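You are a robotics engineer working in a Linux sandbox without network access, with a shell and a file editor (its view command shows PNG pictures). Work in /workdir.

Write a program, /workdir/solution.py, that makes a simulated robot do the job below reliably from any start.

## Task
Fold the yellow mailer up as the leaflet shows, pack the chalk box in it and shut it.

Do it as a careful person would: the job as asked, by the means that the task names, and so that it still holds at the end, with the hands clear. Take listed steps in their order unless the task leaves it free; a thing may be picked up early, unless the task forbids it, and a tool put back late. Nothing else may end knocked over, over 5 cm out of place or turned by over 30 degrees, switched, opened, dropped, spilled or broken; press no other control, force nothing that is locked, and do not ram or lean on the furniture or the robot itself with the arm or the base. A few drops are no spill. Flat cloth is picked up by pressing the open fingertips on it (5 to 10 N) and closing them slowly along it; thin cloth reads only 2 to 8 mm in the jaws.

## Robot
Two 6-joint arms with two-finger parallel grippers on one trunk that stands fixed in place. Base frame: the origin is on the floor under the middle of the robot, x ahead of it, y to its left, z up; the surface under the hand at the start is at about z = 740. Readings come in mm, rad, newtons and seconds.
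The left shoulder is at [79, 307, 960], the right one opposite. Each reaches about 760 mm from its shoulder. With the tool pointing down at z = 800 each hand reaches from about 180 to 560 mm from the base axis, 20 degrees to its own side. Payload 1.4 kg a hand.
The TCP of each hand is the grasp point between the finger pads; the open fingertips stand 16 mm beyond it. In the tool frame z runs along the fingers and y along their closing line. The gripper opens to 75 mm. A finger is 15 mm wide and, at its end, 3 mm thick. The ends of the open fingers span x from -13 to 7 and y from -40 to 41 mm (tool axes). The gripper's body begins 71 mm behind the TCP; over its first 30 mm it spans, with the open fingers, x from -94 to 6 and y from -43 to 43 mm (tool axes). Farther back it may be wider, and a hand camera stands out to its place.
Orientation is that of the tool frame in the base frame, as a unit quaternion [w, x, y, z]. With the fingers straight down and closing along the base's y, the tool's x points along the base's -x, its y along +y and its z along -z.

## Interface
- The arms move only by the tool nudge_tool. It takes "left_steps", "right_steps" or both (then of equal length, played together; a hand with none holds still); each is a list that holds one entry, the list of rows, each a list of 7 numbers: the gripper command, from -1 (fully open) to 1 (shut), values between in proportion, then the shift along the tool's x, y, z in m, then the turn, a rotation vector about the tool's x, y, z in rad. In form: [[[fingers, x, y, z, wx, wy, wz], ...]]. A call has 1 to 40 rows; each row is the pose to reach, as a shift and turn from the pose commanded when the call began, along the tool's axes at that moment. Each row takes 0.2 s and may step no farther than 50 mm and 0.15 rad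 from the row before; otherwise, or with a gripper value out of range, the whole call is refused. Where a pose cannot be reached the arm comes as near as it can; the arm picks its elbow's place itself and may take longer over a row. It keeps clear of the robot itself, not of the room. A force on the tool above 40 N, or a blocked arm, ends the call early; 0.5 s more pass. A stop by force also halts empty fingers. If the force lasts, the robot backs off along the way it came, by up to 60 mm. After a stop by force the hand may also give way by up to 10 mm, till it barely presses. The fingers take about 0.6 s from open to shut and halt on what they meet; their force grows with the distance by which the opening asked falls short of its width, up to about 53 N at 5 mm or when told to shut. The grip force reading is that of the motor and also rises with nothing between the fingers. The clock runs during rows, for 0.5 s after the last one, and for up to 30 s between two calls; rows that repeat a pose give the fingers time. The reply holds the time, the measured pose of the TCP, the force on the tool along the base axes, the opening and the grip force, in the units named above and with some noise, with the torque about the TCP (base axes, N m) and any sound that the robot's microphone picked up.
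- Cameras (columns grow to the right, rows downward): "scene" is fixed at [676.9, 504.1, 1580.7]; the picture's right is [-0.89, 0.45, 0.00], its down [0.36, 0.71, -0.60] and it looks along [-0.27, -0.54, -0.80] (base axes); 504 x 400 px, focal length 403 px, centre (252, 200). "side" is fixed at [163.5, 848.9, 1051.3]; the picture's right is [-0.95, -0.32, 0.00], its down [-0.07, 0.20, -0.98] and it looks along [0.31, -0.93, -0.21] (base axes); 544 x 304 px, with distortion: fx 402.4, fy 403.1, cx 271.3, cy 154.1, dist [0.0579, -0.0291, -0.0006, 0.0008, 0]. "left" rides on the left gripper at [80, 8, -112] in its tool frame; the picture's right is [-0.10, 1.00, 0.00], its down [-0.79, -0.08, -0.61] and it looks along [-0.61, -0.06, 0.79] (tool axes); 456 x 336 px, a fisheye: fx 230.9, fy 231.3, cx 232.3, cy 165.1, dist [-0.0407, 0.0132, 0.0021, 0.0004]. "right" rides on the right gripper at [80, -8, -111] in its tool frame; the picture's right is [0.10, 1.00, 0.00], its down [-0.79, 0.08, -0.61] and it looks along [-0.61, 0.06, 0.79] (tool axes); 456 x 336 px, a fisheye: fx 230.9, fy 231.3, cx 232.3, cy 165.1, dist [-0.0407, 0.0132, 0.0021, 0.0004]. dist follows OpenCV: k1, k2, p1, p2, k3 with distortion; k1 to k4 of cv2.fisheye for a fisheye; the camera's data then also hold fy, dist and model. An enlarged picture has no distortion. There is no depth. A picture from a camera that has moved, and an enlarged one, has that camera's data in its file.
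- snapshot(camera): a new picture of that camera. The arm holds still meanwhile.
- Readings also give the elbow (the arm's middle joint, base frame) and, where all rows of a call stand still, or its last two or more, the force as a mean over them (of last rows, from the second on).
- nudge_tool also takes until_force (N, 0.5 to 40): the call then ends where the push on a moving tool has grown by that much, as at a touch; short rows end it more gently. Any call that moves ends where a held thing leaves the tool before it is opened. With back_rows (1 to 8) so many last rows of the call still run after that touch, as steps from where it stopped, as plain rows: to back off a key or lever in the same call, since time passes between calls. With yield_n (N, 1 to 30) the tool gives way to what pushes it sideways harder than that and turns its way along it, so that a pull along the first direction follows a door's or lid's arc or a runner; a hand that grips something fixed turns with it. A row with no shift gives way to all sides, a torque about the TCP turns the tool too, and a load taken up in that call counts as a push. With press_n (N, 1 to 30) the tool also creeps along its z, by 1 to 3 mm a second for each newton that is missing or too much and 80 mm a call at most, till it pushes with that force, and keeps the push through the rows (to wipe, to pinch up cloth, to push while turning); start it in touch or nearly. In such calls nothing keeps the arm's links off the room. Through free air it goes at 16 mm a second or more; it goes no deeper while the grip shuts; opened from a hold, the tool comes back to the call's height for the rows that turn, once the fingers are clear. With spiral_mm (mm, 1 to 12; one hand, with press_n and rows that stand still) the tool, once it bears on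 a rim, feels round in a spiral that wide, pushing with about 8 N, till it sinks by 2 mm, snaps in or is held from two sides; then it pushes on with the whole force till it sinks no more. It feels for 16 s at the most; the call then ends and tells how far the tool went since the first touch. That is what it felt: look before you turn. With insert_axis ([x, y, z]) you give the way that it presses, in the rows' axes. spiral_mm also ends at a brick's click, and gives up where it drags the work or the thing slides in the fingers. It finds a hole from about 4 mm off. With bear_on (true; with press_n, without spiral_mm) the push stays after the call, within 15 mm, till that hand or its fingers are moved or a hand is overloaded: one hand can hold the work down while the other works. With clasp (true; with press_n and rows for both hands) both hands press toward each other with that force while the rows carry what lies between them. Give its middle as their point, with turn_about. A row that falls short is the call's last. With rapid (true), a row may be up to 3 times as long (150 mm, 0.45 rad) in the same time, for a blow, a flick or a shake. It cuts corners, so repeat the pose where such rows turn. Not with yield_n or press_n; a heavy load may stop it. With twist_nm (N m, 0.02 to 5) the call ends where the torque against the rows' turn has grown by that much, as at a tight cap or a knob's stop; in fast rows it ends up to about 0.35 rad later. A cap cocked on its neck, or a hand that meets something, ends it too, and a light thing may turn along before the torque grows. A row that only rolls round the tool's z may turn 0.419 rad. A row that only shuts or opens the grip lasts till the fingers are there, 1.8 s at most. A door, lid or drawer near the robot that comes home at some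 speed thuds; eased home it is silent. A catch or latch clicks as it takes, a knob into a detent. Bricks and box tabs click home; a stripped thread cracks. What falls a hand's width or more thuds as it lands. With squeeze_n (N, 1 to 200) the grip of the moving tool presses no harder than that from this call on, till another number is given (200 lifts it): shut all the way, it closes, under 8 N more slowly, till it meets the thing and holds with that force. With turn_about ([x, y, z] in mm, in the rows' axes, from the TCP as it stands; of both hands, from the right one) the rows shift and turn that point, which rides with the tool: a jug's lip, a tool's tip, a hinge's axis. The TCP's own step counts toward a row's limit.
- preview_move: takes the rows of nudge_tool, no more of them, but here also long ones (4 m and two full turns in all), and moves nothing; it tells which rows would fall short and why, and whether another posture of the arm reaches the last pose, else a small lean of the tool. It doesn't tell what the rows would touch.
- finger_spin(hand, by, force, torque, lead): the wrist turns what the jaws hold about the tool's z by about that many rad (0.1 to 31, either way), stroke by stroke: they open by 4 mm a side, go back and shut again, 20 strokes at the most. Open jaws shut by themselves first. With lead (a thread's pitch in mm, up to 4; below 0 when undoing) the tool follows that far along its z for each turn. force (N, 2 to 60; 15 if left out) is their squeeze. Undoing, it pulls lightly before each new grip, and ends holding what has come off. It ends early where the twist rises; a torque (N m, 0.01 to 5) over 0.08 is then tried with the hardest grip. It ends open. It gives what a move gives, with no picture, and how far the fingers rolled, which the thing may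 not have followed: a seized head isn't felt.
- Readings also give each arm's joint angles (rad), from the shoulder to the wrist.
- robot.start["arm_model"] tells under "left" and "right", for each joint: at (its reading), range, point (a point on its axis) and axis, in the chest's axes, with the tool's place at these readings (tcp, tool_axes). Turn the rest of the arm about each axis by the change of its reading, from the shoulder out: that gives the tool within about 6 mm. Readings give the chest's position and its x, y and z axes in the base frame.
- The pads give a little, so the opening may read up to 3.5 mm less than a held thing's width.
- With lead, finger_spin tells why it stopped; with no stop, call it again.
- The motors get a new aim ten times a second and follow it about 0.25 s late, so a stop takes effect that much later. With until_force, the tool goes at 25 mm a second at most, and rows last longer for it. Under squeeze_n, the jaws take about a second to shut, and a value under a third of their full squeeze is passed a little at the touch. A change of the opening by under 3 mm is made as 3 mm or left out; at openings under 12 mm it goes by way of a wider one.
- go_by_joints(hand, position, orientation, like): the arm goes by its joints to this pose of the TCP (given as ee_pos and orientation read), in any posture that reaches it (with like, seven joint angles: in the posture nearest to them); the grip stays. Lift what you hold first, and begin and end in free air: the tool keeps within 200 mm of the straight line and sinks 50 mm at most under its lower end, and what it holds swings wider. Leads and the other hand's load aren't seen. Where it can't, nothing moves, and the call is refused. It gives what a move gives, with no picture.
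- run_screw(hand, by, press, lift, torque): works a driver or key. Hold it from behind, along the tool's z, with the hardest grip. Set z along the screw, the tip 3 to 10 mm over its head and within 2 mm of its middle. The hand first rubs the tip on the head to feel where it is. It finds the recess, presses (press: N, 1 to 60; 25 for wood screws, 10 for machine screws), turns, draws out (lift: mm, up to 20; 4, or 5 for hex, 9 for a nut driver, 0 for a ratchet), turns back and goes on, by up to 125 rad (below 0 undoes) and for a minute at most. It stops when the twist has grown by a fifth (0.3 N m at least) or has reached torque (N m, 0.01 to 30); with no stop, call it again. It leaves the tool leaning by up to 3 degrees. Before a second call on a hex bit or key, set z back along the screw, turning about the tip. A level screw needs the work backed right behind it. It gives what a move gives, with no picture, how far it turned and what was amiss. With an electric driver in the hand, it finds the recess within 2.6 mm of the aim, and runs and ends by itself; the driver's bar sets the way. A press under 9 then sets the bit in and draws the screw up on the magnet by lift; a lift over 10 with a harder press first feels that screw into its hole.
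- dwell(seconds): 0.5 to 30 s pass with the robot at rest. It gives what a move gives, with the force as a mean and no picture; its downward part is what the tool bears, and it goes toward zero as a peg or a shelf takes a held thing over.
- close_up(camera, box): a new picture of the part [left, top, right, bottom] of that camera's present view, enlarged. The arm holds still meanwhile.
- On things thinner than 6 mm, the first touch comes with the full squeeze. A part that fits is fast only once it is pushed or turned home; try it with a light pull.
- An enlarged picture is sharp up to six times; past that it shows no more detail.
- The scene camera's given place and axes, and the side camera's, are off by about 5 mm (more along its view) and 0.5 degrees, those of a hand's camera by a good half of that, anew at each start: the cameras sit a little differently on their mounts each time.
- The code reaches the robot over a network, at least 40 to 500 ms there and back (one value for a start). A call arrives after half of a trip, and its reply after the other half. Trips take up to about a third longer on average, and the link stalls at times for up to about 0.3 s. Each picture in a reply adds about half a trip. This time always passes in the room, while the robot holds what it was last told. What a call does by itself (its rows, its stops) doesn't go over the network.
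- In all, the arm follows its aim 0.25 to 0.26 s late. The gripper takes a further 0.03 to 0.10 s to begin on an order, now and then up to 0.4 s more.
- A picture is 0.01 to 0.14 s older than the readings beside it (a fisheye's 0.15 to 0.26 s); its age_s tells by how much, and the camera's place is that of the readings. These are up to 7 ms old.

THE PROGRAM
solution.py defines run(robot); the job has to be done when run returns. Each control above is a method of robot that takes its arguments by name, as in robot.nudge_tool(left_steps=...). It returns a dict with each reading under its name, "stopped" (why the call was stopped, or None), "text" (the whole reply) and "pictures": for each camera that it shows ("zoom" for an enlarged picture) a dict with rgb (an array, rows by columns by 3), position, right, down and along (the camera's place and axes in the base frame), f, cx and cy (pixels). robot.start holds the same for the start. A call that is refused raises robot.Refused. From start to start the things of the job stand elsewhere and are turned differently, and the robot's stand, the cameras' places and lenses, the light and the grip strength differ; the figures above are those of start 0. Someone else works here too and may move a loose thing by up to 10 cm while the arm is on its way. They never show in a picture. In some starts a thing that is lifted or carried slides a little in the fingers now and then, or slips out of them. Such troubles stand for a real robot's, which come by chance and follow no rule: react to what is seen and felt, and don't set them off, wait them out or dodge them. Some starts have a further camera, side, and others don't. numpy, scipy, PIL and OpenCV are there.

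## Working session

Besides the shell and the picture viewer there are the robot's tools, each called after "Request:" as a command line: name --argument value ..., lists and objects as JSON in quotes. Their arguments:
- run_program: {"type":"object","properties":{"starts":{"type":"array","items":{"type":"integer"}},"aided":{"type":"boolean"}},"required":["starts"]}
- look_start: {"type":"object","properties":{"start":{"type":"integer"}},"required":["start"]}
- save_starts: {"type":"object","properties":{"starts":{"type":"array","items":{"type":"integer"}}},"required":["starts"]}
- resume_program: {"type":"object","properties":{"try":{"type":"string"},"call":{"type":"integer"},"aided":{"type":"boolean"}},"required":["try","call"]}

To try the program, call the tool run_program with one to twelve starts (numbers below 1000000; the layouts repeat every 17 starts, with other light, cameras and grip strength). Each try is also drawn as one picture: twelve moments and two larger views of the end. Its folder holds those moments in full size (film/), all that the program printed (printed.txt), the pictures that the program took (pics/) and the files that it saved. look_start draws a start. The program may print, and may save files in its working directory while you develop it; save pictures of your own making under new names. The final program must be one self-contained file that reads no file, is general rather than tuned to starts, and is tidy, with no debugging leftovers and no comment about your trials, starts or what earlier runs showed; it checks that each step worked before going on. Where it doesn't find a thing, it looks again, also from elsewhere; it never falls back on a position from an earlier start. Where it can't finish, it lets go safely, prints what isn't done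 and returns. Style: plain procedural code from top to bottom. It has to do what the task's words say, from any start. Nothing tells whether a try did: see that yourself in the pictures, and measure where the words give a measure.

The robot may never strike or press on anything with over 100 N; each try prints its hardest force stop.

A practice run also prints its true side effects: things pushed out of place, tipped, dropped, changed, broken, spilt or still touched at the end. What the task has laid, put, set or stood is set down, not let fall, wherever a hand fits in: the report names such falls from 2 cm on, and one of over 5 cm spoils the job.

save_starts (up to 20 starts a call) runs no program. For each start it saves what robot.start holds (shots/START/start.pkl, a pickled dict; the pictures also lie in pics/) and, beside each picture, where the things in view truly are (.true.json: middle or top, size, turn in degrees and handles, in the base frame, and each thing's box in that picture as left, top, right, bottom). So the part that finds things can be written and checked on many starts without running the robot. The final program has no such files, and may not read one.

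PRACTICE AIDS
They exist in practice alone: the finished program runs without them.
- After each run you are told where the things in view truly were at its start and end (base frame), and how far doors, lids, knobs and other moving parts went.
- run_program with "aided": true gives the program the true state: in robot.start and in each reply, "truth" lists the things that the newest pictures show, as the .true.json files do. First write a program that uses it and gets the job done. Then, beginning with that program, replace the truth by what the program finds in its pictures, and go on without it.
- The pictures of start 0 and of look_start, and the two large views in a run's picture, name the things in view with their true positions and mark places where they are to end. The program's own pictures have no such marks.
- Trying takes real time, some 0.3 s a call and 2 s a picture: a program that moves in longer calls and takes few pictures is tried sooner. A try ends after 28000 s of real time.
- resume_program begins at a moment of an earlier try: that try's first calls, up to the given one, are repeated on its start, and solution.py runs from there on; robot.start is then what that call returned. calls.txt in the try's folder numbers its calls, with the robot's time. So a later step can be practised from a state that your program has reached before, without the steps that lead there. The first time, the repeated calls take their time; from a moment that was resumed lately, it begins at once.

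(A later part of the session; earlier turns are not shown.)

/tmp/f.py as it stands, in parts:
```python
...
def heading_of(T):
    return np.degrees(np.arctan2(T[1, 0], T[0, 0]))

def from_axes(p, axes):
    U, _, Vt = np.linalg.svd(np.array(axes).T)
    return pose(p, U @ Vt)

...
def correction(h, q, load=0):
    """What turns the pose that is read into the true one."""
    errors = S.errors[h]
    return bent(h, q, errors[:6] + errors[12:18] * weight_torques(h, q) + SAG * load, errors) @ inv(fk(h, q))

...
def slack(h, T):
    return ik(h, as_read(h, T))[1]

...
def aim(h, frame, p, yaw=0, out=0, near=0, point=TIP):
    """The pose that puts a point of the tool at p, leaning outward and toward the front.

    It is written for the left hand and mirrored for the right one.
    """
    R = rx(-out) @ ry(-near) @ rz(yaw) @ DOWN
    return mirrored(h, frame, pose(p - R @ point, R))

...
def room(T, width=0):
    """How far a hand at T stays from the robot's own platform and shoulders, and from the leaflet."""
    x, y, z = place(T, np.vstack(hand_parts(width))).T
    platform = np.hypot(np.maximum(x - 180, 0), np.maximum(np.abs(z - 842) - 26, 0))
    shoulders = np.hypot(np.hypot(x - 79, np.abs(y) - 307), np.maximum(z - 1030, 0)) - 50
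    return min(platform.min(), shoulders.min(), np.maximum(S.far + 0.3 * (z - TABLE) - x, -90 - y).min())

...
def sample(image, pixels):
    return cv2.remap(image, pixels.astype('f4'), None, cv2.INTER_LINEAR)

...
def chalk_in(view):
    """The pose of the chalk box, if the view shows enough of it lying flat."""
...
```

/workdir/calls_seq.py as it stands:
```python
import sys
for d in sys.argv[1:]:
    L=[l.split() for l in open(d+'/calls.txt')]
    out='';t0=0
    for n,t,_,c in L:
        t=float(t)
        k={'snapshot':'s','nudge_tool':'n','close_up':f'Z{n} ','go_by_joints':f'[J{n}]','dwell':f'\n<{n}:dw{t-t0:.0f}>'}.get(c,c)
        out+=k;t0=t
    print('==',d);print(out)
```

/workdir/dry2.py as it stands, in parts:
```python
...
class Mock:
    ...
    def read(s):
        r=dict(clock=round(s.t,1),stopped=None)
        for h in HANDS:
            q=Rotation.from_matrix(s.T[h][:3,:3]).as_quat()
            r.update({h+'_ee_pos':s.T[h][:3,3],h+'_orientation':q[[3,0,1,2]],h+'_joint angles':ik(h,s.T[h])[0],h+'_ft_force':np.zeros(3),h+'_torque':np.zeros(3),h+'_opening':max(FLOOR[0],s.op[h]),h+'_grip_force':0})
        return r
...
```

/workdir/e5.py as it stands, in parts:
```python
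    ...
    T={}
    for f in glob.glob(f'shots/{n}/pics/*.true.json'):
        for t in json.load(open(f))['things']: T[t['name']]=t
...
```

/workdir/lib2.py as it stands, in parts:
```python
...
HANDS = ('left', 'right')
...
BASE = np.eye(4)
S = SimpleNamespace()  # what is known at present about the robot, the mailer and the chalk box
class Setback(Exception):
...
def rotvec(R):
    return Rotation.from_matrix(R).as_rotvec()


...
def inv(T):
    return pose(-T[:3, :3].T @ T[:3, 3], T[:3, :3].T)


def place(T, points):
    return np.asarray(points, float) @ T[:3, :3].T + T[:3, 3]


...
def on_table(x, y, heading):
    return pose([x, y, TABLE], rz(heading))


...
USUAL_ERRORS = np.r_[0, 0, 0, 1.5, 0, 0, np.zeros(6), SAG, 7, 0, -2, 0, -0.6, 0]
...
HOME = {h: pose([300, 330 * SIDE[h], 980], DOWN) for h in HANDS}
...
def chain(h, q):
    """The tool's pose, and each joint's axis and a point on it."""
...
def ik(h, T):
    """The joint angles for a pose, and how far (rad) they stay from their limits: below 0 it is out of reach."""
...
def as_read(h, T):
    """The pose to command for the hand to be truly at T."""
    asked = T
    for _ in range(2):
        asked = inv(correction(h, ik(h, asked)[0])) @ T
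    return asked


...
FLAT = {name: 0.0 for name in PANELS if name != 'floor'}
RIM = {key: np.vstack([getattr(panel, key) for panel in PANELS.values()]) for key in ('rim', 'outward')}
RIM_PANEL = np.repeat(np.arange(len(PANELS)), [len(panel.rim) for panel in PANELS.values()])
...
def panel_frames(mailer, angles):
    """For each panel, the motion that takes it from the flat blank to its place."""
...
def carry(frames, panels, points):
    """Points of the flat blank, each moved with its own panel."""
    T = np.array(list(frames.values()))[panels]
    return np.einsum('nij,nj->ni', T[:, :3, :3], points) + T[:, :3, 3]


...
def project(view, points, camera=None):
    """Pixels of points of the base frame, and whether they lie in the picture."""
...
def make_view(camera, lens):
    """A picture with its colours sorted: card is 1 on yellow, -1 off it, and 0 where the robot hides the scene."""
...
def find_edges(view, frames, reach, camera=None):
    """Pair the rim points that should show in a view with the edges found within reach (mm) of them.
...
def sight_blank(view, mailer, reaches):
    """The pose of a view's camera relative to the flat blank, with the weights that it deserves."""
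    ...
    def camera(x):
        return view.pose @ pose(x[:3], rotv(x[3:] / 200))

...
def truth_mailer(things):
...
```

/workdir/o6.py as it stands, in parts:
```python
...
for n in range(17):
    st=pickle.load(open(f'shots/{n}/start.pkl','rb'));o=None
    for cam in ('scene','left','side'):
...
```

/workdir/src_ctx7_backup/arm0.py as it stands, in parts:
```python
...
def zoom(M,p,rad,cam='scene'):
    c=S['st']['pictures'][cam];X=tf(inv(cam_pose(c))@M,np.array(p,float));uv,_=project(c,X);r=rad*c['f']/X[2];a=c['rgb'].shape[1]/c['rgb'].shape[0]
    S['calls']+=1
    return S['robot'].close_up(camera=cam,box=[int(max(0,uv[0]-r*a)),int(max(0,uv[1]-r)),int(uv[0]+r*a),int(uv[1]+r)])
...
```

View /workdir/runs/072_start321/film.png

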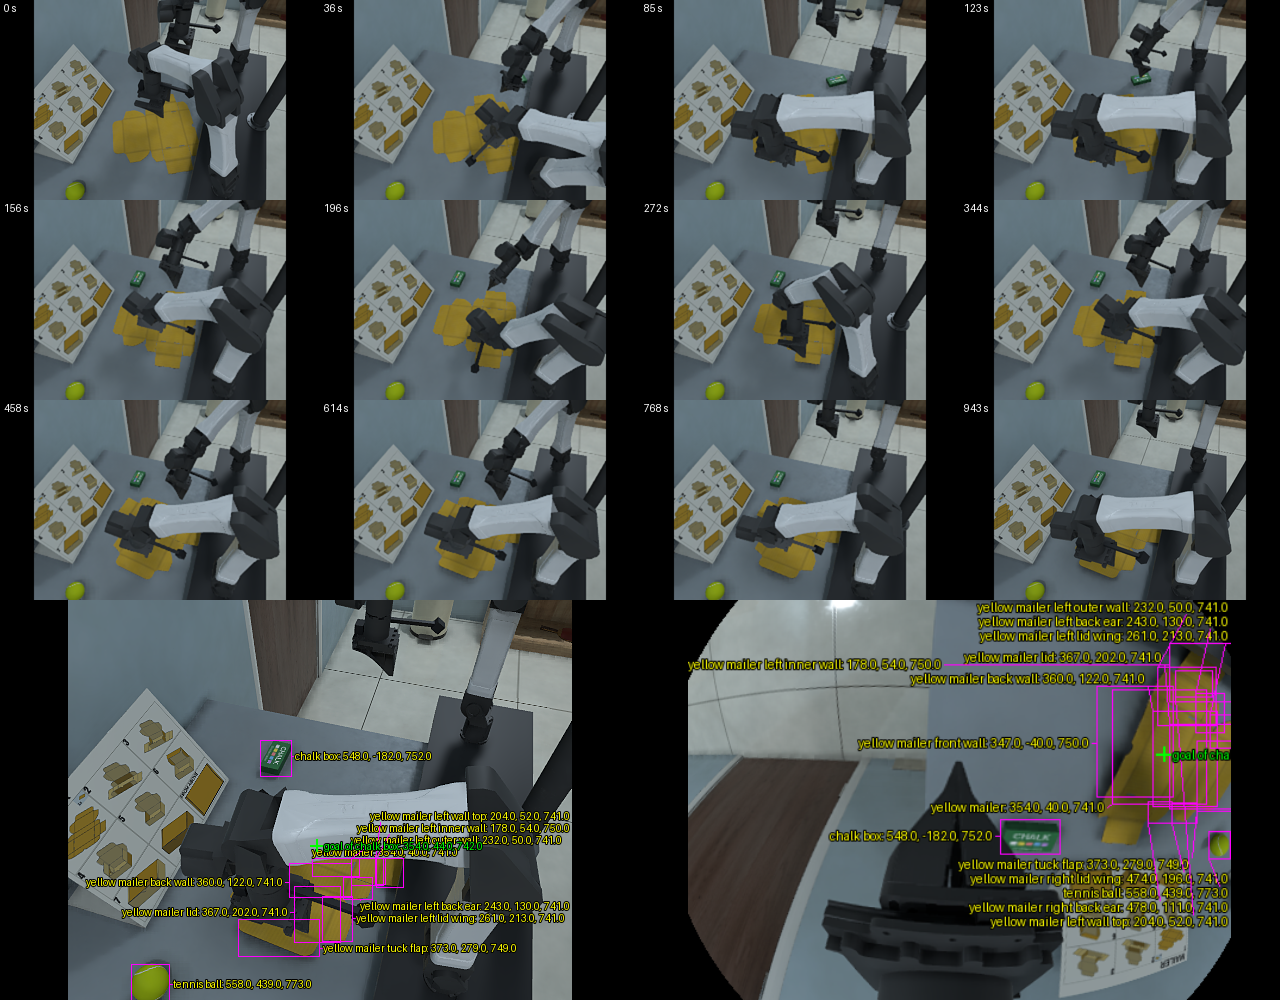

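```bash
cd /workdir; cat > sheet.py <<'E'
import sys
from PIL import Image
d=sys.argv[1];fs=sys.argv[2:]
W,H=456,336;n=min(3,len(fs))
im=Image.new('RGB',(W*n,H*((len(fs)+n-1)//n)))
for i,f in enumerate(fs): im.paste(Image.open(f'runs/{d}/pics/{f}.png').convert('RGB').resize((W,H)),((i%n)*W,(i//n)*H))
im.save('v.png')
E
python sheet.py 072_start321 245_left 246_right 247_zoom 256_right 257_zoom 241_right; cat p/05_calib.py
```

```text
# ---------------------------------------------------------------- finding the arms' errors from the flat blank

SURVEY = ((0, 10, 0), (-70, 10, 5), (0, 45, 5), (45, 20, 25), (-115, 25, 15), (-30, 15, -15), (0, 10, 38),
          (-90, 40, 30), (25, 58, 10))  # yaw, outward lean and lean to the front of the hands


def viewpoint(h, target, lean, middle, distances, things):
    """A pose, turned as asked and on its own side of middle, from which the hand's camera sees the target."""
    R = aim(h, BASE, np.zeros(3), *lean)[:3, :3]
    for distance in distances:
        for ahead, aside in ((22, 0), (22, 18), (35, 0), (10, 0), (35, 18), (10, 18), (22, 32), (35, 32), (10, 32)):
            for way in (1, -1):
                sight = R @ ry(-ahead) @ rx(way * aside) @ UP
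                T = pose(target - distance * sight - R @ [80, 8 * SIDE[h], -112], R)
                x, y, z = place(T, np.vstack(hand_parts(0))).T
                if (z.min() > TABLE + 85 and x.min() > 110 and ((y - middle) * SIDE[h]).min() > 40
                        and clearance(T, things) > 40 and slack(h, T) > 0.15):
                    return T
    return None


def sight_blank(view, mailer, reaches):
    """The pose of a view's camera relative to the flat blank, with the weights that it deserves."""
    frames, x = panel_frames(mailer, FLAT), np.zeros(6)

    def camera(x):
        return view.pose @ pose(x[:3], rotv(x[3:] / 200))

    def errors(x):
        return np.r_[soften(edge_errors(view, frames, edges, camera(x)), max(0.7, reach / 5)), x / 12]

    for reach in reaches:
        edges = find_edges(view, frames, reach, camera(x))
        fit = least_squares(errors, x, max_nfev=8, x_scale=3.0)
        x = fit.x
    spread = np.linalg.inv(fit.jac.T @ fit.jac) + 0.3 ** 2 * np.eye(6)
    return SimpleNamespace(view=view, camera=camera(x), relative=inv(mailer) @ camera(x),
                           weights=np.linalg.inv(np.linalg.cholesky(spread)),
                           good=edges.found.sum() > max(50, 2 * edges.missed.sum()))


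def fit_errors(surveys):
    """Fit both arms' errors, and the blank's place in each survey, to all sightings. Gives the last one's misfits."""
    sightings = [(k, s, weight_torques(s.view.camera, s.view.q), inv(fk(s.view.camera, s.view.q)) @ s.view.given)
                 for k, survey in enumerate(surveys) for s in survey.sightings if s.good]

    def unpack(x):
        return ({h: USUAL_ERRORS + ERROR_SPREAD * x[24 * i:24 * i + 24] for i, h in enumerate(HANDS)},
                [survey.mailer @ pose([a, b, 0], rz(c)) for survey, (a, b, c) in zip(surveys, x[48:].reshape(-1, 3))])

    def misfits(x):
        errors, mailers = unpack(x)
        rows = []
        for k, sighting, weight, mount in sightings:
            h, q = sighting.view.camera, sighting.view.q
            e = errors[h]
            camera = bent(h, q, e[:6] + e[12:18] * weight, e) @ mount @ pose(e[6:9], rotv(np.radians(e[9:12])))
            D = inv(mailers[k] @ sighting.relative) @ camera
            rows.append(sighting.weights @ np.r_[D[:3, 3], 200 * rotvec(D[:3, :3])])
        return np.array(rows)

    x = np.r_[np.concatenate([(S.errors[h] - USUAL_ERRORS) / ERROR_SPREAD for h in HANDS]), np.zeros(3 * len(surveys))]
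    trust = np.ones((len(sightings), 1))
    for _ in range(3):
        x = least_squares(lambda x: np.r_[(trust * misfits(x)).ravel(), x[:48], x[48:] / 50], x, max_nfev=3).x
        sizes = np.linalg.norm(misfits(x), axis=1)
        trust = 1 / np.hypot(1, sizes / 5)[:, None]
    S.errors, mailers = unpack(x)
    for survey, mailer in zip(surveys, mailers):
        survey.mailer = mailer
    return sizes[[k == len(surveys) - 1 for k, *_ in sightings]]


def survey_blank():
    """View the flat blank from many sides, fitting the errors anew now and then."""
    survey = SimpleNamespace(mailer=S.mailer, sightings=[])
    target = place(S.mailer, [50, 0, 0])
    middle = np.clip(target[1], -60, 140)
    for k, lean in enumerate(SURVEY):
        goals = {h: viewpoint(h, target, lean, middle, (290, 340, 400, 460), obstacles()) for h in HANDS}
        goals = {h: T for h, T in goals.items() if T is not None}
        if goals:
            travel(goals, dict.fromkeys(goals, 0), hold=2)
        for view in map(hand_view, goals):
            seeming = search_mailer([view], FLAT, survey.mailer, 72, 12)[0]
            survey.sightings.append(sight_blank(view, seeming, (28, 18, 10, 6, 4, 3)))
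        if k == 1 and not S.surveys and any(s.good for s in survey.sightings):
            fit_errors([survey])
    need(sum(s.good for s in survey.sightings) > 7, 'the blank is not seen well enough')
    fit_errors(S.surveys + [survey])
    for sighting in survey.sightings:
        sighting.view.pose = camera_pose(sighting.view)
    survey.sightings = [sight_blank(s.view, survey.mailer, (10, 6, 4, 3)) for s in survey.sightings]
    return survey, fit_errors(S.surveys + [survey])


def calibrate():
    before = S.errors
    try:
        survey, misfits = survey_blank()
        note(f'survey {len(survey.sightings)} misfits {misfits.round(0).astype(int)}')  #dev
        dump('survey', survey)  #dev
        need((misfits < 8).sum() > max(7, 0.75 * len(survey.sightings)), 'the views of the blank do not agree')
    except Setback:
        S.errors = before
        raise
    S.surveys.append(survey)
    S.mailer = survey.mailer
```

View /workdir/v.png

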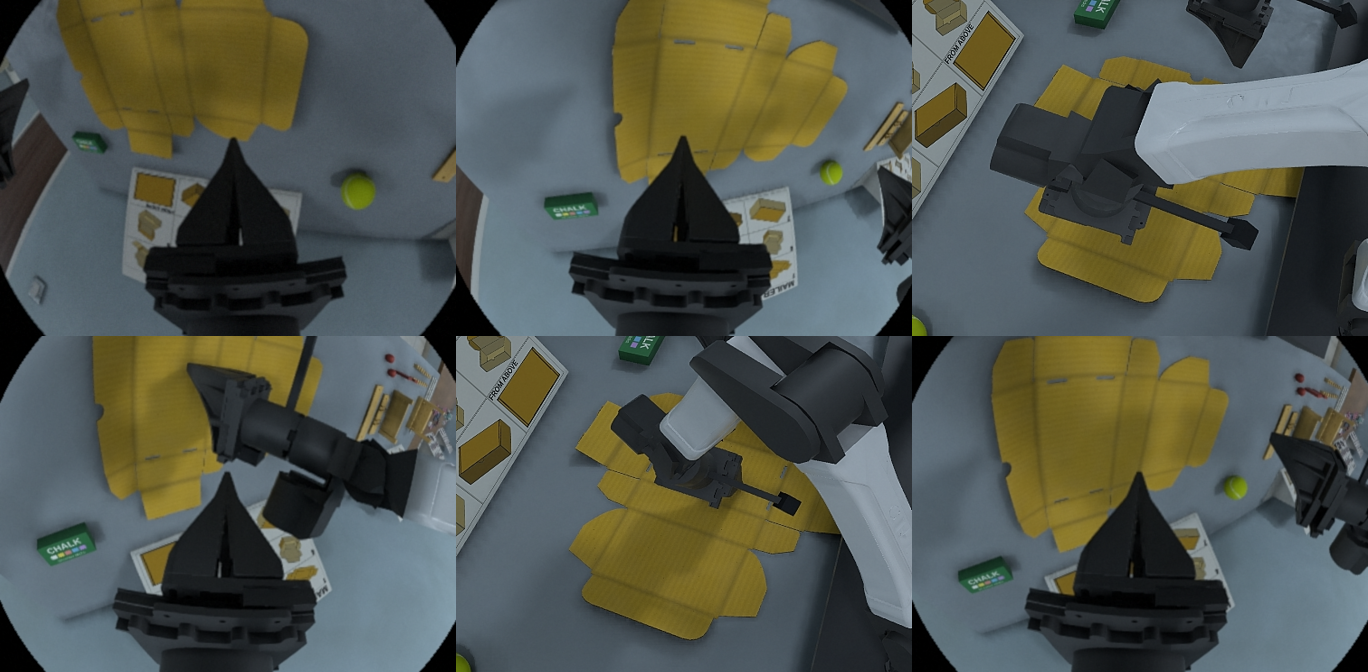

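```bash
cd /workdir; ls runs/072_start321/pics/*zoom.png | head -3; cat > e10.py <<'E'
exec(open('lib2.py').read())
import json,sys
from PIL import Image
st=pickle.load(open('shots/0/start.pkl','rb'))
S.arm_model=st['arm_model'];S.rest_chain={h:chain(h,S.arm_model[h]['at']) for h in HANDS}
S.errors=dict.fromkeys(HANDS,USUAL_ERRORS);S.scene_error=BASE
def setr(P):
    R={}
    for h in HANDS:
        T=as_read(h,P[h]);q=Rotation.from_matrix(T[:3,:3]).as_quat()
        R.update({h+'_ee_pos':T[:3,3],h+'_orientation':q[[3,0,1,2]],h+'_joint angles':ik(h,T)[0],h+'_ft_force':np.zeros(3),h+'_torque':np.zeros(3),h+'_opening':0})
    S.reading=R
def load(f):
    lens=json.load(open(f+'.json'));lens['rgb']=np.array(Image.open(f+'.png').convert('RGB'))
    for k in ('position','right','down','along'): lens[k]=np.array(lens[k])
    return lens
setr(HOME)
f=sorted(glob.glob('runs/072_start321/pics/*zoom.png'))[0][:-4]
v=make_view('scene',load(f));print(v.given[:3,3])
for dx,dy in ((0,0),(5,0),(-5,0),(0,5),(0,-5),(8,8)):
    M=on_table(295+dx,62+dy,26)
    s=sight_blank(v,M,(30,18,10,6,4,3));e=find_edges(v,panel_frames(M,FLAT),3,s.camera)
    E=s.camera@inv(v.given)
    print(s.good,e.found.sum(),e.missed.sum(),s.camera[:3,3]-v.given[:3,3],np.degrees(rotvec(E[:3,:3])),place(E,[364,150,740])-[364,150,740])
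im=v.lens['rgb'].copy();im[v.card==0]//=2
for u,w in project(v,carry(panel_frames(M,FLAT),RIM_PANEL,RIM['rim']),s.camera)[0]: cv2.circle(im,(int(u),int(w)),1,(255,0,0),-1)
Image.fromarray(im).save('v.png')
E
python e10.py
```

```text
runs/072_start321/pics/033_zoom.png
runs/072_start321/pics/048_zoom.png
runs/072_start321/pics/075_zoom.png
[ 185.7  562.2 1597.1]
False 40.0 2.0 [ 5.7 -2.8 -0. ] [ 0.3 -0.4 -0.3] [ 9.2  1.2 -1.2]
False 39.0 3.0 [ 7.7 -1.9 -2.3] [ 0.2 -0.6 -0.4] [14.3  0.7 -2.2]
False 39.0 2.0 [ 2.8 -3.2  1.6] [ 0.4 -0.2 -0.3] [ 4.1  1.7 -0.4]
False 39.0 2.0 [5.7 2.2 0.4] [ 0.3 -0.4 -0.4] [ 9.1  6.4 -0.9]
False 39.0 2.0 [ 3.8 -8.1 -0.2] [ 0.4 -0.5 -0.3] [ 9.2 -3.8 -1.1]
False 39.0 3.0 [9.6 4.1 0. ] [ 0.4 -0.7 -0.3] [17.2  9.2 -0.8]
```

View /workdir/v.png

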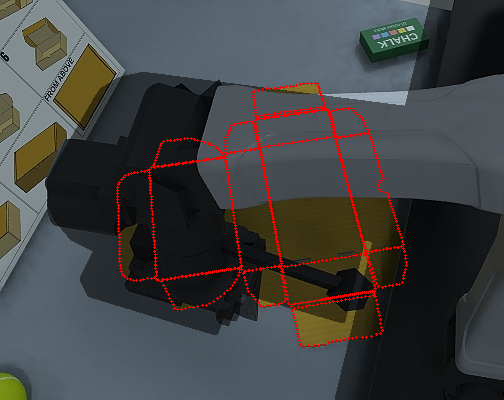

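```bash
cd /workdir; cat > e11.py <<'E'
src=open('e10.py').read();exec(src[:src.index('setr(HOME)')])
def P(x,y,z,*lean): return {h:aim(h,BASE,[x,y,z],*lean) for h in HANDS}
C={'home':HOME,'out':P(250,470,980,0,0,0),'out2':P(290,430,980,0,0,0),'in':P(300,130,980,0,0,0),'far':P(450,330,960,0,0,20),'near':P(250,310,960,0,0,-10)}
print({k:round(min(slack(h,c[h]) for h in HANDS),2) for k,c in C.items()},{k:round(min(room(c[h]) for h in HANDS)) if setattr(S,'far',595) is None else 0 for k,c in C.items()})
for n in range(17):
    T={}
    for f in glob.glob(f'shots/{n}/pics/*.true.json'):
        for t in json.load(open(f))['things']: T[t['name']]=t
    M0=truth_mailer(list(T.values()));lens=pickle.load(open(f'shots/{n}/start.pkl','rb'))['pictures']['scene']
    print(n,np.round(lens['position']),end=' ')
    for M in (M0,on_table(np.clip(M0[0,3]-30,310,345),35,4)):
        fr=panel_frames(M,FLAT);pts=carry(fr,RIM_PANEL,RIM['rim']);o=[]
        for k,c in C.items():
            setr(c);v=make_view('scene',lens);px,ins=project(v,pts);o.append(int(100*(ins&(np.abs(sample(v.card,px[None])[0])>.9)).mean()))
        print(o,end=' ')
    print()
E
python e11.py; for f in runs/06[7-9]*/log.txt runs/070*/log.txt; do grep -h " scene " $f | cut -d'|' -f1 | tr '\n' ' '; done
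```

```text
{'home': np.float64(0.24), 'out': np.float64(0.18), 'out2': np.float64(0.17), 'in': np.float64(0.15), 'far': np.float64(0.58), 'near': np.float64(0.13)} {'home': 78, 'out': 119, 'out2': 111, 'in': 154, 'far': 171, 'near': 60}
0 [ 677.  504. 1581.] [94, 94, 94, 93, 84, 94] [96, 97, 97, 94, 68, 97] 
1 [   1. 1022. 1703.] [66, 26, 48, 72, 71, 61] [51, 32, 59, 91, 77, 46] 
2 [ 135.  629. 1599.] [23, 30, 6, 96, 39, 25] [12, 43, 25, 89, 34, 7] 
3 [ 571. -718. 1543.] [58, 88, 85, 68, 10, 67] [72, 98, 97, 88, 21, 82] 
4 [ 112.  761. 1300.] [83, 51, 78, 87, 87, 81] [81, 26, 63, 92, 92, 73] 
5 [ 249. -564. 1642.] [89, 94, 94, 38, 84, 86] [50, 99, 86, 60, 44, 51] 
6 [-257. -901. 2159.] [70, 88, 82, 47, 72, 70] [42, 57, 52, 48, 50, 38] 
7 [  53. -511. 1637.] [78, 96, 95, 26, 79, 77] [47, 75, 67, 36, 47, 45] 
8 [ 183.  733. 1332.] [79, 13, 40, 92, 92, 74] [75, 10, 29, 98, 93, 67] 
9 [  90.  637. 1459.] [39, 27, 39, 79, 71, 31] [47, 34, 33, 89, 68, 24] 
10 [-156. -762. 1767.] [40, 55, 52, 30, 47, 35] [16, 28, 29, 45, 41, 10] 
11 [ 258.  695. 1431.] [44, 12, 18, 94, 65, 52] [32, 8, 13, 95, 66, 40] 
12 [-100.  891. 1679.] [65, 47, 53, 78, 78, 66] [45, 32, 49, 76, 58, 36] 
13 [ 188.  721. 1379.] [79, 17, 36, 89, 89, 72] [47, 27, 28, 99, 84, 59] 
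14 [ 189. -496. 1669.] [94, 94, 94, 17, 94, 94] [65, 98, 97, 47, 61, 60] 
15 [ 102.  691. 1435.] [45, 40, 44, 82, 77, 36] [43, 32, 54, 92, 81, 30] 
16 [ 225.  673. 1485.] [38, 6, 11, 97, 69, 47] [32, 10, 7, 95, 72, 36] 
95 scene True [-13.1 -2.3 -5.6] 99 scene True [8.7 -11.3 -9.5] 110 scene True [17.7 -14.5 -6.8] 92 scene True [9.9 0.1 -5.7] 106 scene True [-14.8 -0.9 -0.1] 96 scene True [0.5 -5.7 -9.5] 91 scene True [-5.7 6.8 -8.3] 98 scene True [-10.7 6.2 -10.7] 102 scene True [7.5 -0.3 -3.4] 91 scene True [4.2 2.5 5.1] 102 scene True [7.8 -2.2 -2.5] 102 scene True [-8.2 -1.1 -7.4] 96 scene True [11.4 -13.4 -5.2] 92 scene True [-14. -0.8 -10.6] 95 scene True [19.1 -14.8 5.2] 93 scene True [-5. 5.5 -11.2] 106 scene True [11.7 -12.7 -7.8] 95 scene True [12.3 10.7 -11.9] 89 scene True [-1.1 8.8 -6.5] 110 scene True [-12. 11.2 -10.1] 90 scene True [3.3 0.3 0.5] 104 scene True [2.1 0.6 -10.4] 94 scene True [-11.9 -1.9 -1.9] 83 scene True [9. -8.1 -10.6] 
```

```bash
cd /workdir; python calls_seq.py runs/072_start313 runs/072_start316 runs/072_start320
```

```text
== runs/072_start313
ssnssnssnssnsnssnssnssnssnZ27 nsnsnsnsnnnnnnsZ43 nsnsnnnnnn[J54][J55]ssZ58 nnsnnnnnnsZ69 nsnsnnnnnnnnnnnnnnssZ90 nssnssnssnssnssnssnssnssnnnnnnnnnn
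<125:dw4>nnnnn[J131][J132]ssZ135 nnnnnnnnnn
<146:dw4>nnnnn[J152][J153]ssZ156 nnnnnnssZ165 nnnnnnssZ174 nnnnnnssZ183 nnnnnnnnnnn
<195:dw4>nnnnn[J201][J202]ssZ205 nnnnnnnnnnnn
<218:dw4>nnnnssZ225 nnnnnnnsZ234 nnnnnnnnnnnnnnnnn
<252:dw17>nnnnnnnnnnssZ265 nnnnnnnsZ274 nnnn
<279:dw4>nnnnnnnnnnn
<291:dw13>nnnnnnnnsZ301 nnnnnnnnnnnnnn
<316:dw16>nnnnnnnnnnssZ329 nnnnnnnnnssZ341 nnnnnnsZ349 nnnnnnnnnnn
<361:dw9>nnsZ365 nnnnnnnnnnnn
<378:dw8>nnsZ382 nnssZ387 nnnnnnnsZ396 nnnnnnnnnnn
<408:dw9>nnsZ412 nnnnnnnnnnnn
<425:dw8>nnsZ429 nnssZ434 nnnnnnsZ442 nnnnnnnnnnnnn
<456:dw7>nnnnnnnnnnnssZ470 nnnnnnnsZ479 nnnnnnnnnnnnn
<493:dw7>nnnnnnnnnnnn[J506][J507]ssZ510 nnsnsnnnnnnnnnnssZ528 nnnnnnnnnssZ540 nnnn
<545:dw5>nn
<548:dw5>nnnnssZ555 nnnnn
<561:dw4>nnnnssZ568 nnnnnnnssZ578 nnnn
<583:dw7>nnssZ588 nnnnnnnnnnnnnnnnnnn
<608:dw10>n
<610:dw11>nssZ614 n
== runs/072_start316
ssnssnssnssnsnssnsnsnssnssnZ28 nsnsnnnnnnnnnnnnnnssZ49 nssnssnssnssnssnssnssnnnnnnnnnnnnnnssZ87 nnnnnnnnnnnn
<100:dw4>nnnnn[J106][J107]ssZ110 nnnnnnssZ119 nnnnnnssZ128 nnnnnnssZ137 nnnnnnnnnnnnnnnssZ155 nnssZ160 nnnnnnnnnnnnnn[J175][J176]ssZ179 nnnnnnnnnnnn
<192:dw4>nnnnssZ199 nnnnnnnnnnn
<211:dw4>nnnnssZ218 nnnnnnnsZ227 nnnnnnnnnnnnnnnnn
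<245:dw16>nnnnnnnnnnssZ258 nnnnnnnsZ267 nnnnn
<273:dw4>nnnnnnnnnnn
<285:dw13>nnnnnnnnsZ295 nnnnnnnnnnnnnn
<310:dw17>nnnnnnnnnnssZ323 nnnnnnnnnssZ335 nnnnnnnsZ344 nnnnnnnnnnn
<356:dw8>nnsZ360 nnnnnnnnnnn
<372:dw8>nnsZ376 nnssZ381 nnnnnnnsZ390 nnnnnnnnnnn
<402:dw9>nnsZ406 nnnnnnnnnnn
<418:dw8>nnsZ422 nnssZ427 nnnnnnnsZ436 nnnnnnnnnnnnn
<450:dw7>nnnnnnnnnnn[J462][J463]ssZ466 nnnnnnnsZ475 nnnnnnnnnnnnn
<489:dw7>nnnnnnnnnnnssZ503 nnsnsnnnnnnnnnnssZ521 nnnnnnnnnssZ533 nnnn
<538:dw5>nn
<541:dw5>nnnnssZ548 nnnnn
<554:dw4>nnnnssZ561 nnnnnnnssZ571 nnnn
<576:dw7>nnssZ581 nnnnnnnnnnnnnnnnnnn
<601:dw11>n
<603:dw11>nssZ607 n
== runs/072_start320
ssnssnsnssnsnssnssnssnssnZ26 nsnsnsnsnsnnnnnnnnnnnnnnssZ53 nnnnnnssZ62 nssnssnssnssnssnssnssnssnnnnnnnnnnnnnnssZ103 nnssZ108 nnnnnnnnnnnn
<121:dw4>nnnnn[J127][J128]ssZ131 nnnnnnnnnn
<142:dw4>nnnnn[J148][J149]ssZ152 nnnnnnssZ161 nnnnnnssZ170 nnnnnnssZ179 nnnnnnnnnnnn
<192:dw4>nnnnssZ199 nnnnnnnnnnnn
<212:dw4>nnnnssZ219 nnnnnnsZ227 nnnnnnnnnnnnnnnnn
<245:dw17>nnnnnnnnnnssZ258 nnnnnnnsZ267 nnnnn
<273:dw4>nnnnnnnnnnn
<285:dw13>nnnnnnnnsZ295 nnnnnnnnnnnnnn
<310:dw17>nnnnnnnnnnssZ323 nnnnnnnnnssZ335 nnnnnnsZ343 nnnnnnnnnnn
<355:dw9>nnsZ359 nnnnnnnnnnn
<371:dw9>nnsZ375 nnssZ380 nnnnnnnsZ389 nnnnnnnnnnn
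<401:dw9>nnsZ405 nnnnnnnnnnn
<417:dw9>nnsZ421 nnssZ426 nnnnnnnsZ435 nnnnnnnnnnnnn
<449:dw7>nnnnnnnnnnnn[J462][J463]ssZ466 nnnnnnsZ474 nnnnnnnnnnnn[J487][J488]ssZ491 nnnnnnnnnssZ503 nnnnnnsZ511 nnnnnnnnnn
<522:dw7>nnnnnnnnnnnn[J535][J536]ssZ539 nnsnsnnnnnnnnnnssZ557 nnnnnnnnnssZ569 nnnn
<574:dw5>nn
<577:dw5>nnnnssZ584 nnnnn
<590:dw4>nnnnssZ597 nnnnnnnssZ607 nnnn
<612:dw7>nnssZ617 nnnnnnnnnnnnnnnnnnn
<637:dw11>n
<639:dw11>nssZ643 n
```

```bash
cd /workdir; ls runs/072_start313/pics/*.png | sed 's/.*\///;s/.png//' | sed -n 20,42p | tr '\n' ' '; sed -n 27,92p runs/072_start313/calls.txt | tr '\n' ';' | sed 's/nudge_tool/n/g;s/snapshot/S/g;s/ s / /g'; python sheet.py 072_start313 $(ls runs/072_start313/pics/*.png | sed 's/.*\///;s/.png//' | awk -F_ '$1>=35' | head -15)
```

```text
031_left 032_right 035_zoom 037_right 040_right 042_right 044_right 053_right 054_zoom 057_right 059_right 070_left 071_right 072_zoom 076_right 084_right 085_zoom 088_right 090_right 108_left 109_right 110_zoom 113_left 27 89.9 close_up;28 92.6 n;29 92.7 S;30 95.6 n;31 95.7 S;32 97.7 n;33 97.8 S;34 100.0 n;35 100.0 S;36 108.2 n;37 109.2 n;38 112.4 n;39 114.8 n;40 116.6 n;41 120.1 n;42 120.2 S;43 120.3 close_up;44 124.7 n;45 124.8 S;46 127.2 n;47 127.2 S;48 134.0 n;49 135.0 n;50 138.7 n;51 139.5 n;52 140.9 n;53 144.8 n;54 145.6 go_by_joints;55 146.4 go_by_joints;56 146.5 S;57 146.7 S;58 146.8 close_up;59 151.3 n;60 154.2 n;61 154.2 S;62 160.2 n;63 161.2 n;64 164.2 n;65 166.6 n;66 168.4 n;67 171.4 n;68 171.4 S;69 171.6 close_up;70 176.3 n;71 176.4 S;72 183.0 n;73 183.1 S;74 184.3 n;75 185.5 n;76 187.5 n;77 190.1 n;78 194.5 n;79 196.1 n;80 197.5 n;81 198.9 n;82 205.8 n;83 207.0 n;84 208.9 n;85 213.9 n;86 215.5 n;87 218.1 n;88 218.2 S;89 218.4 S;90 218.6 close_up;91 224.7 n;92 224.8 S;
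```

View /workdir/v.png

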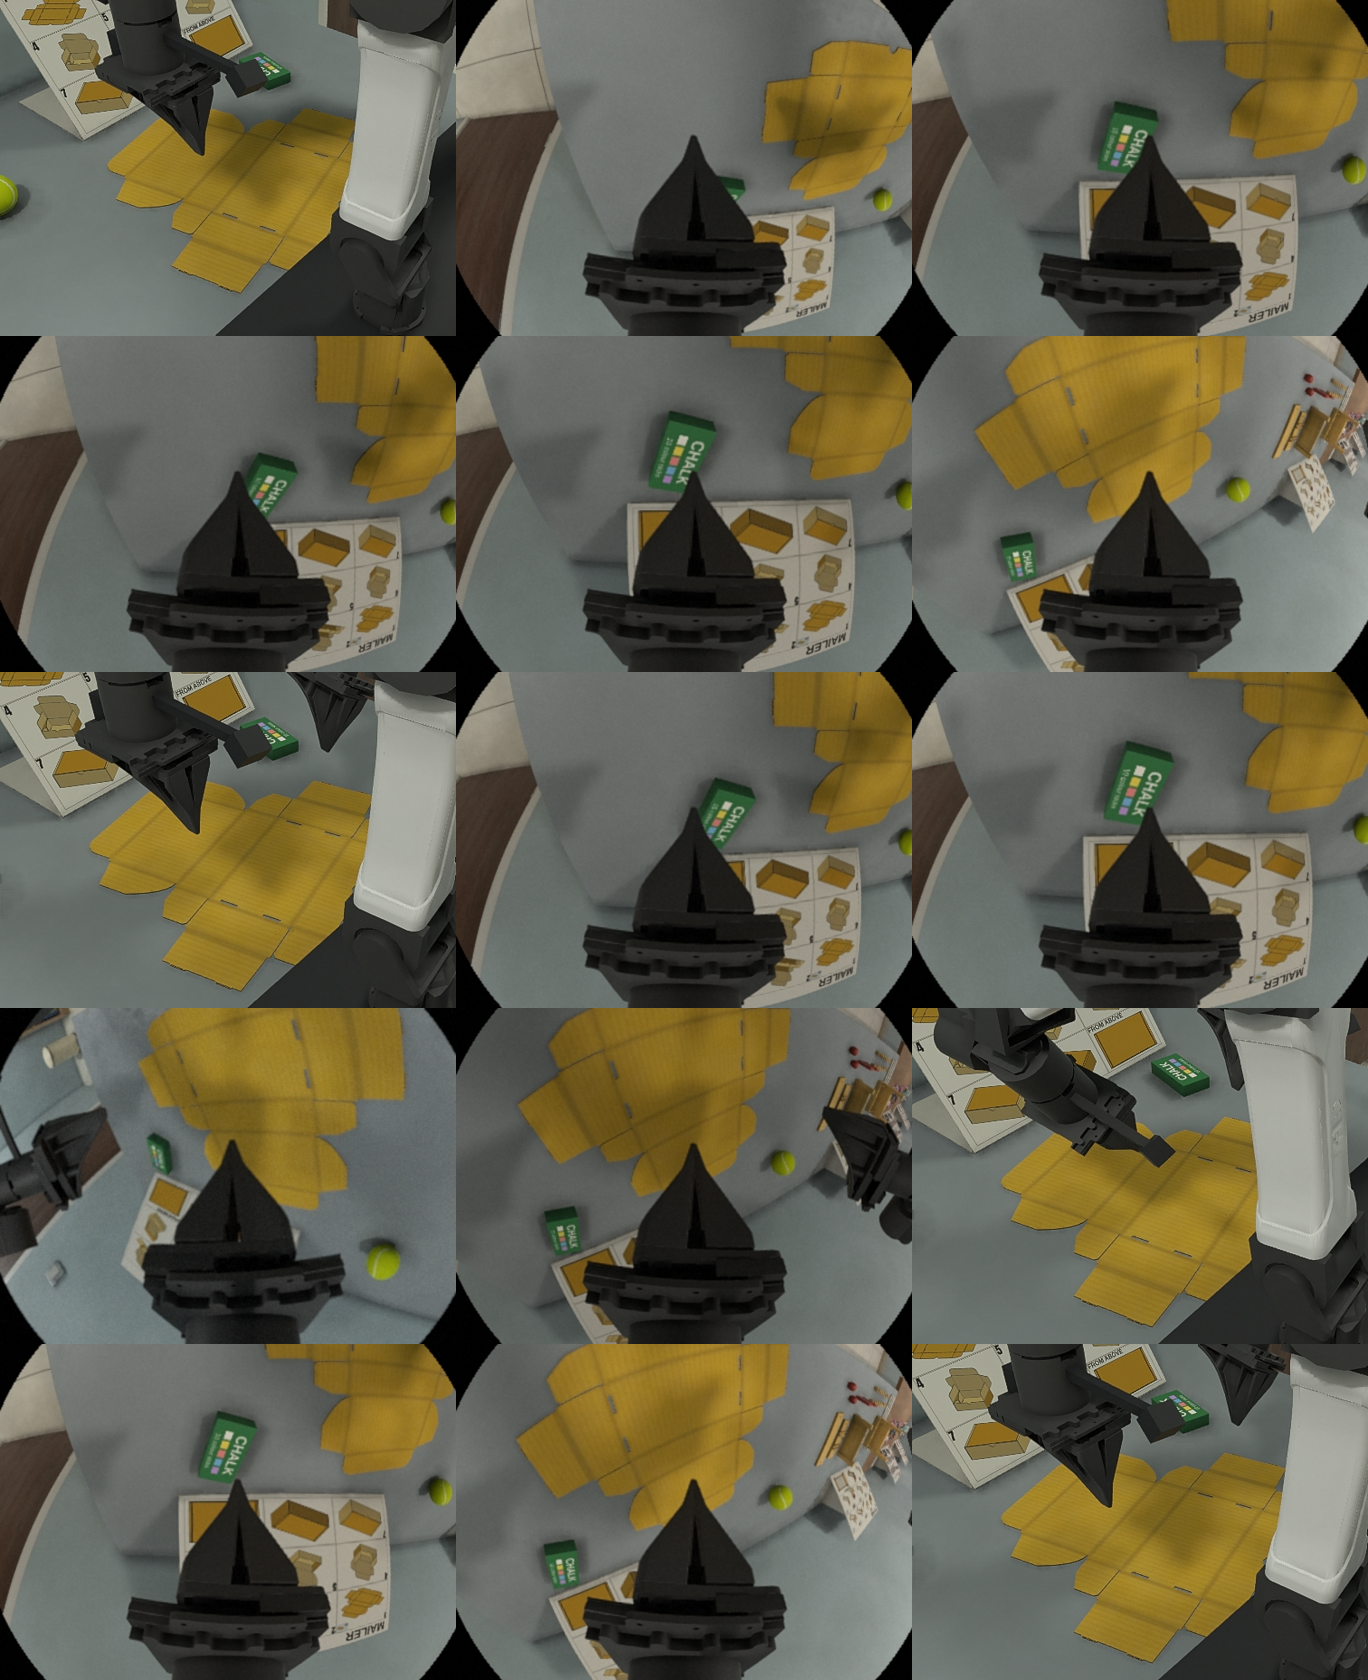

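```bash
cd /workdir; python calls_seq.py runs/072_start213 | head -2; cat > e12.py <<'E'
src=open('e10.py').read();exec(src[:src.index('setr(HOME)')])
CAM=from_axes([80,-8,-111],[[0.10,1,0],[-.79,.08,-.61],[-.61,.06,.79]])
for d,lo,hi in (('072_start313',35,100),('072_start321',33,70),('072_start213',33,75)):
    print(d)
    for f in sorted(glob.glob(f'runs/{d}/pics/*_right.png')):
        n=int(f[-13:-10])
        if not lo<=n<=hi: continue
        lens=load(f[:-4]);T=from_axes(lens['position'],[lens['right'],lens['down'],lens['along']])@inv(CAM)
        setr({'left':HOME['left'],'right':correction('right',ik('right',T)[0])@T})
        v=make_view('right',lens);c=chalk_in(v)
        print('  ',n,T[:3,3],None if c is None else (c[:2,3],round(heading_of(c))))
E
python e12.py
```

```text
== runs/072_start213
ssnssnssnssnssnssnssnssnZ25 nsnsnnnnnnnnnnnnnnssZ46 nssnssnssnssnssnssnssnnnnnnnnnnnn
072_start313
   37 [ 335.6 -166.3  870.9] None
   40 [475.1 -70.  872.1] None
   42 [ 457.2 -136.5  869.4] (array([556.6, -85. ]), 166)
   44 [510.1 -80.2 873.1] (array([559.9, -82.3]), -15)
   53 [348.6  49.3 904.1] None
   57 [ 472.3 -135.1  869.4] None
   59 [515.3 -80.3 873.3] (array([558.6, -82.6]), 164)
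   71 [348.5  50.5 901.8] (array([550.5, -84.6]), 167)
   76 [497.  -86.7 920.3] (array([556. , -84.3]), 165)
   84 [348.   51.1 903.2] None
   88 [ 472.  -138.2  872.7] None
   90 [567.3 -74.1 812.9] None
072_start321
   35 [ 340.  -162.8  874.4] None
   38 [ 238.9 -163.5  870. ] (array([ 227.5, -272.3]), 36)
   47 [290.3 -36.4 905.8] None
   51 [ 282.6 -165.4  870.6] (array([ 307.6, -257.9]), 36)
   54 [ 337.6 -238.8  818.8] None
072_start213
   35 [ 338.1 -163.1  876.1] (array([ 294.2, -177.3]), -27)
   38 [ 303.4 -171.3  822.9] (array([ 301.7, -179.3]), -27)
   58 [307.5 -57.6 907.8] None
   63 [325.3 -61.2 873.1] None
   66 [ 387.  -113.9  873.7] (array([ 525.5, -190.4]), -91)
   70 [306.3 -59.2 859.1] None
   74 [308.4 -83.9 905.2] None
```

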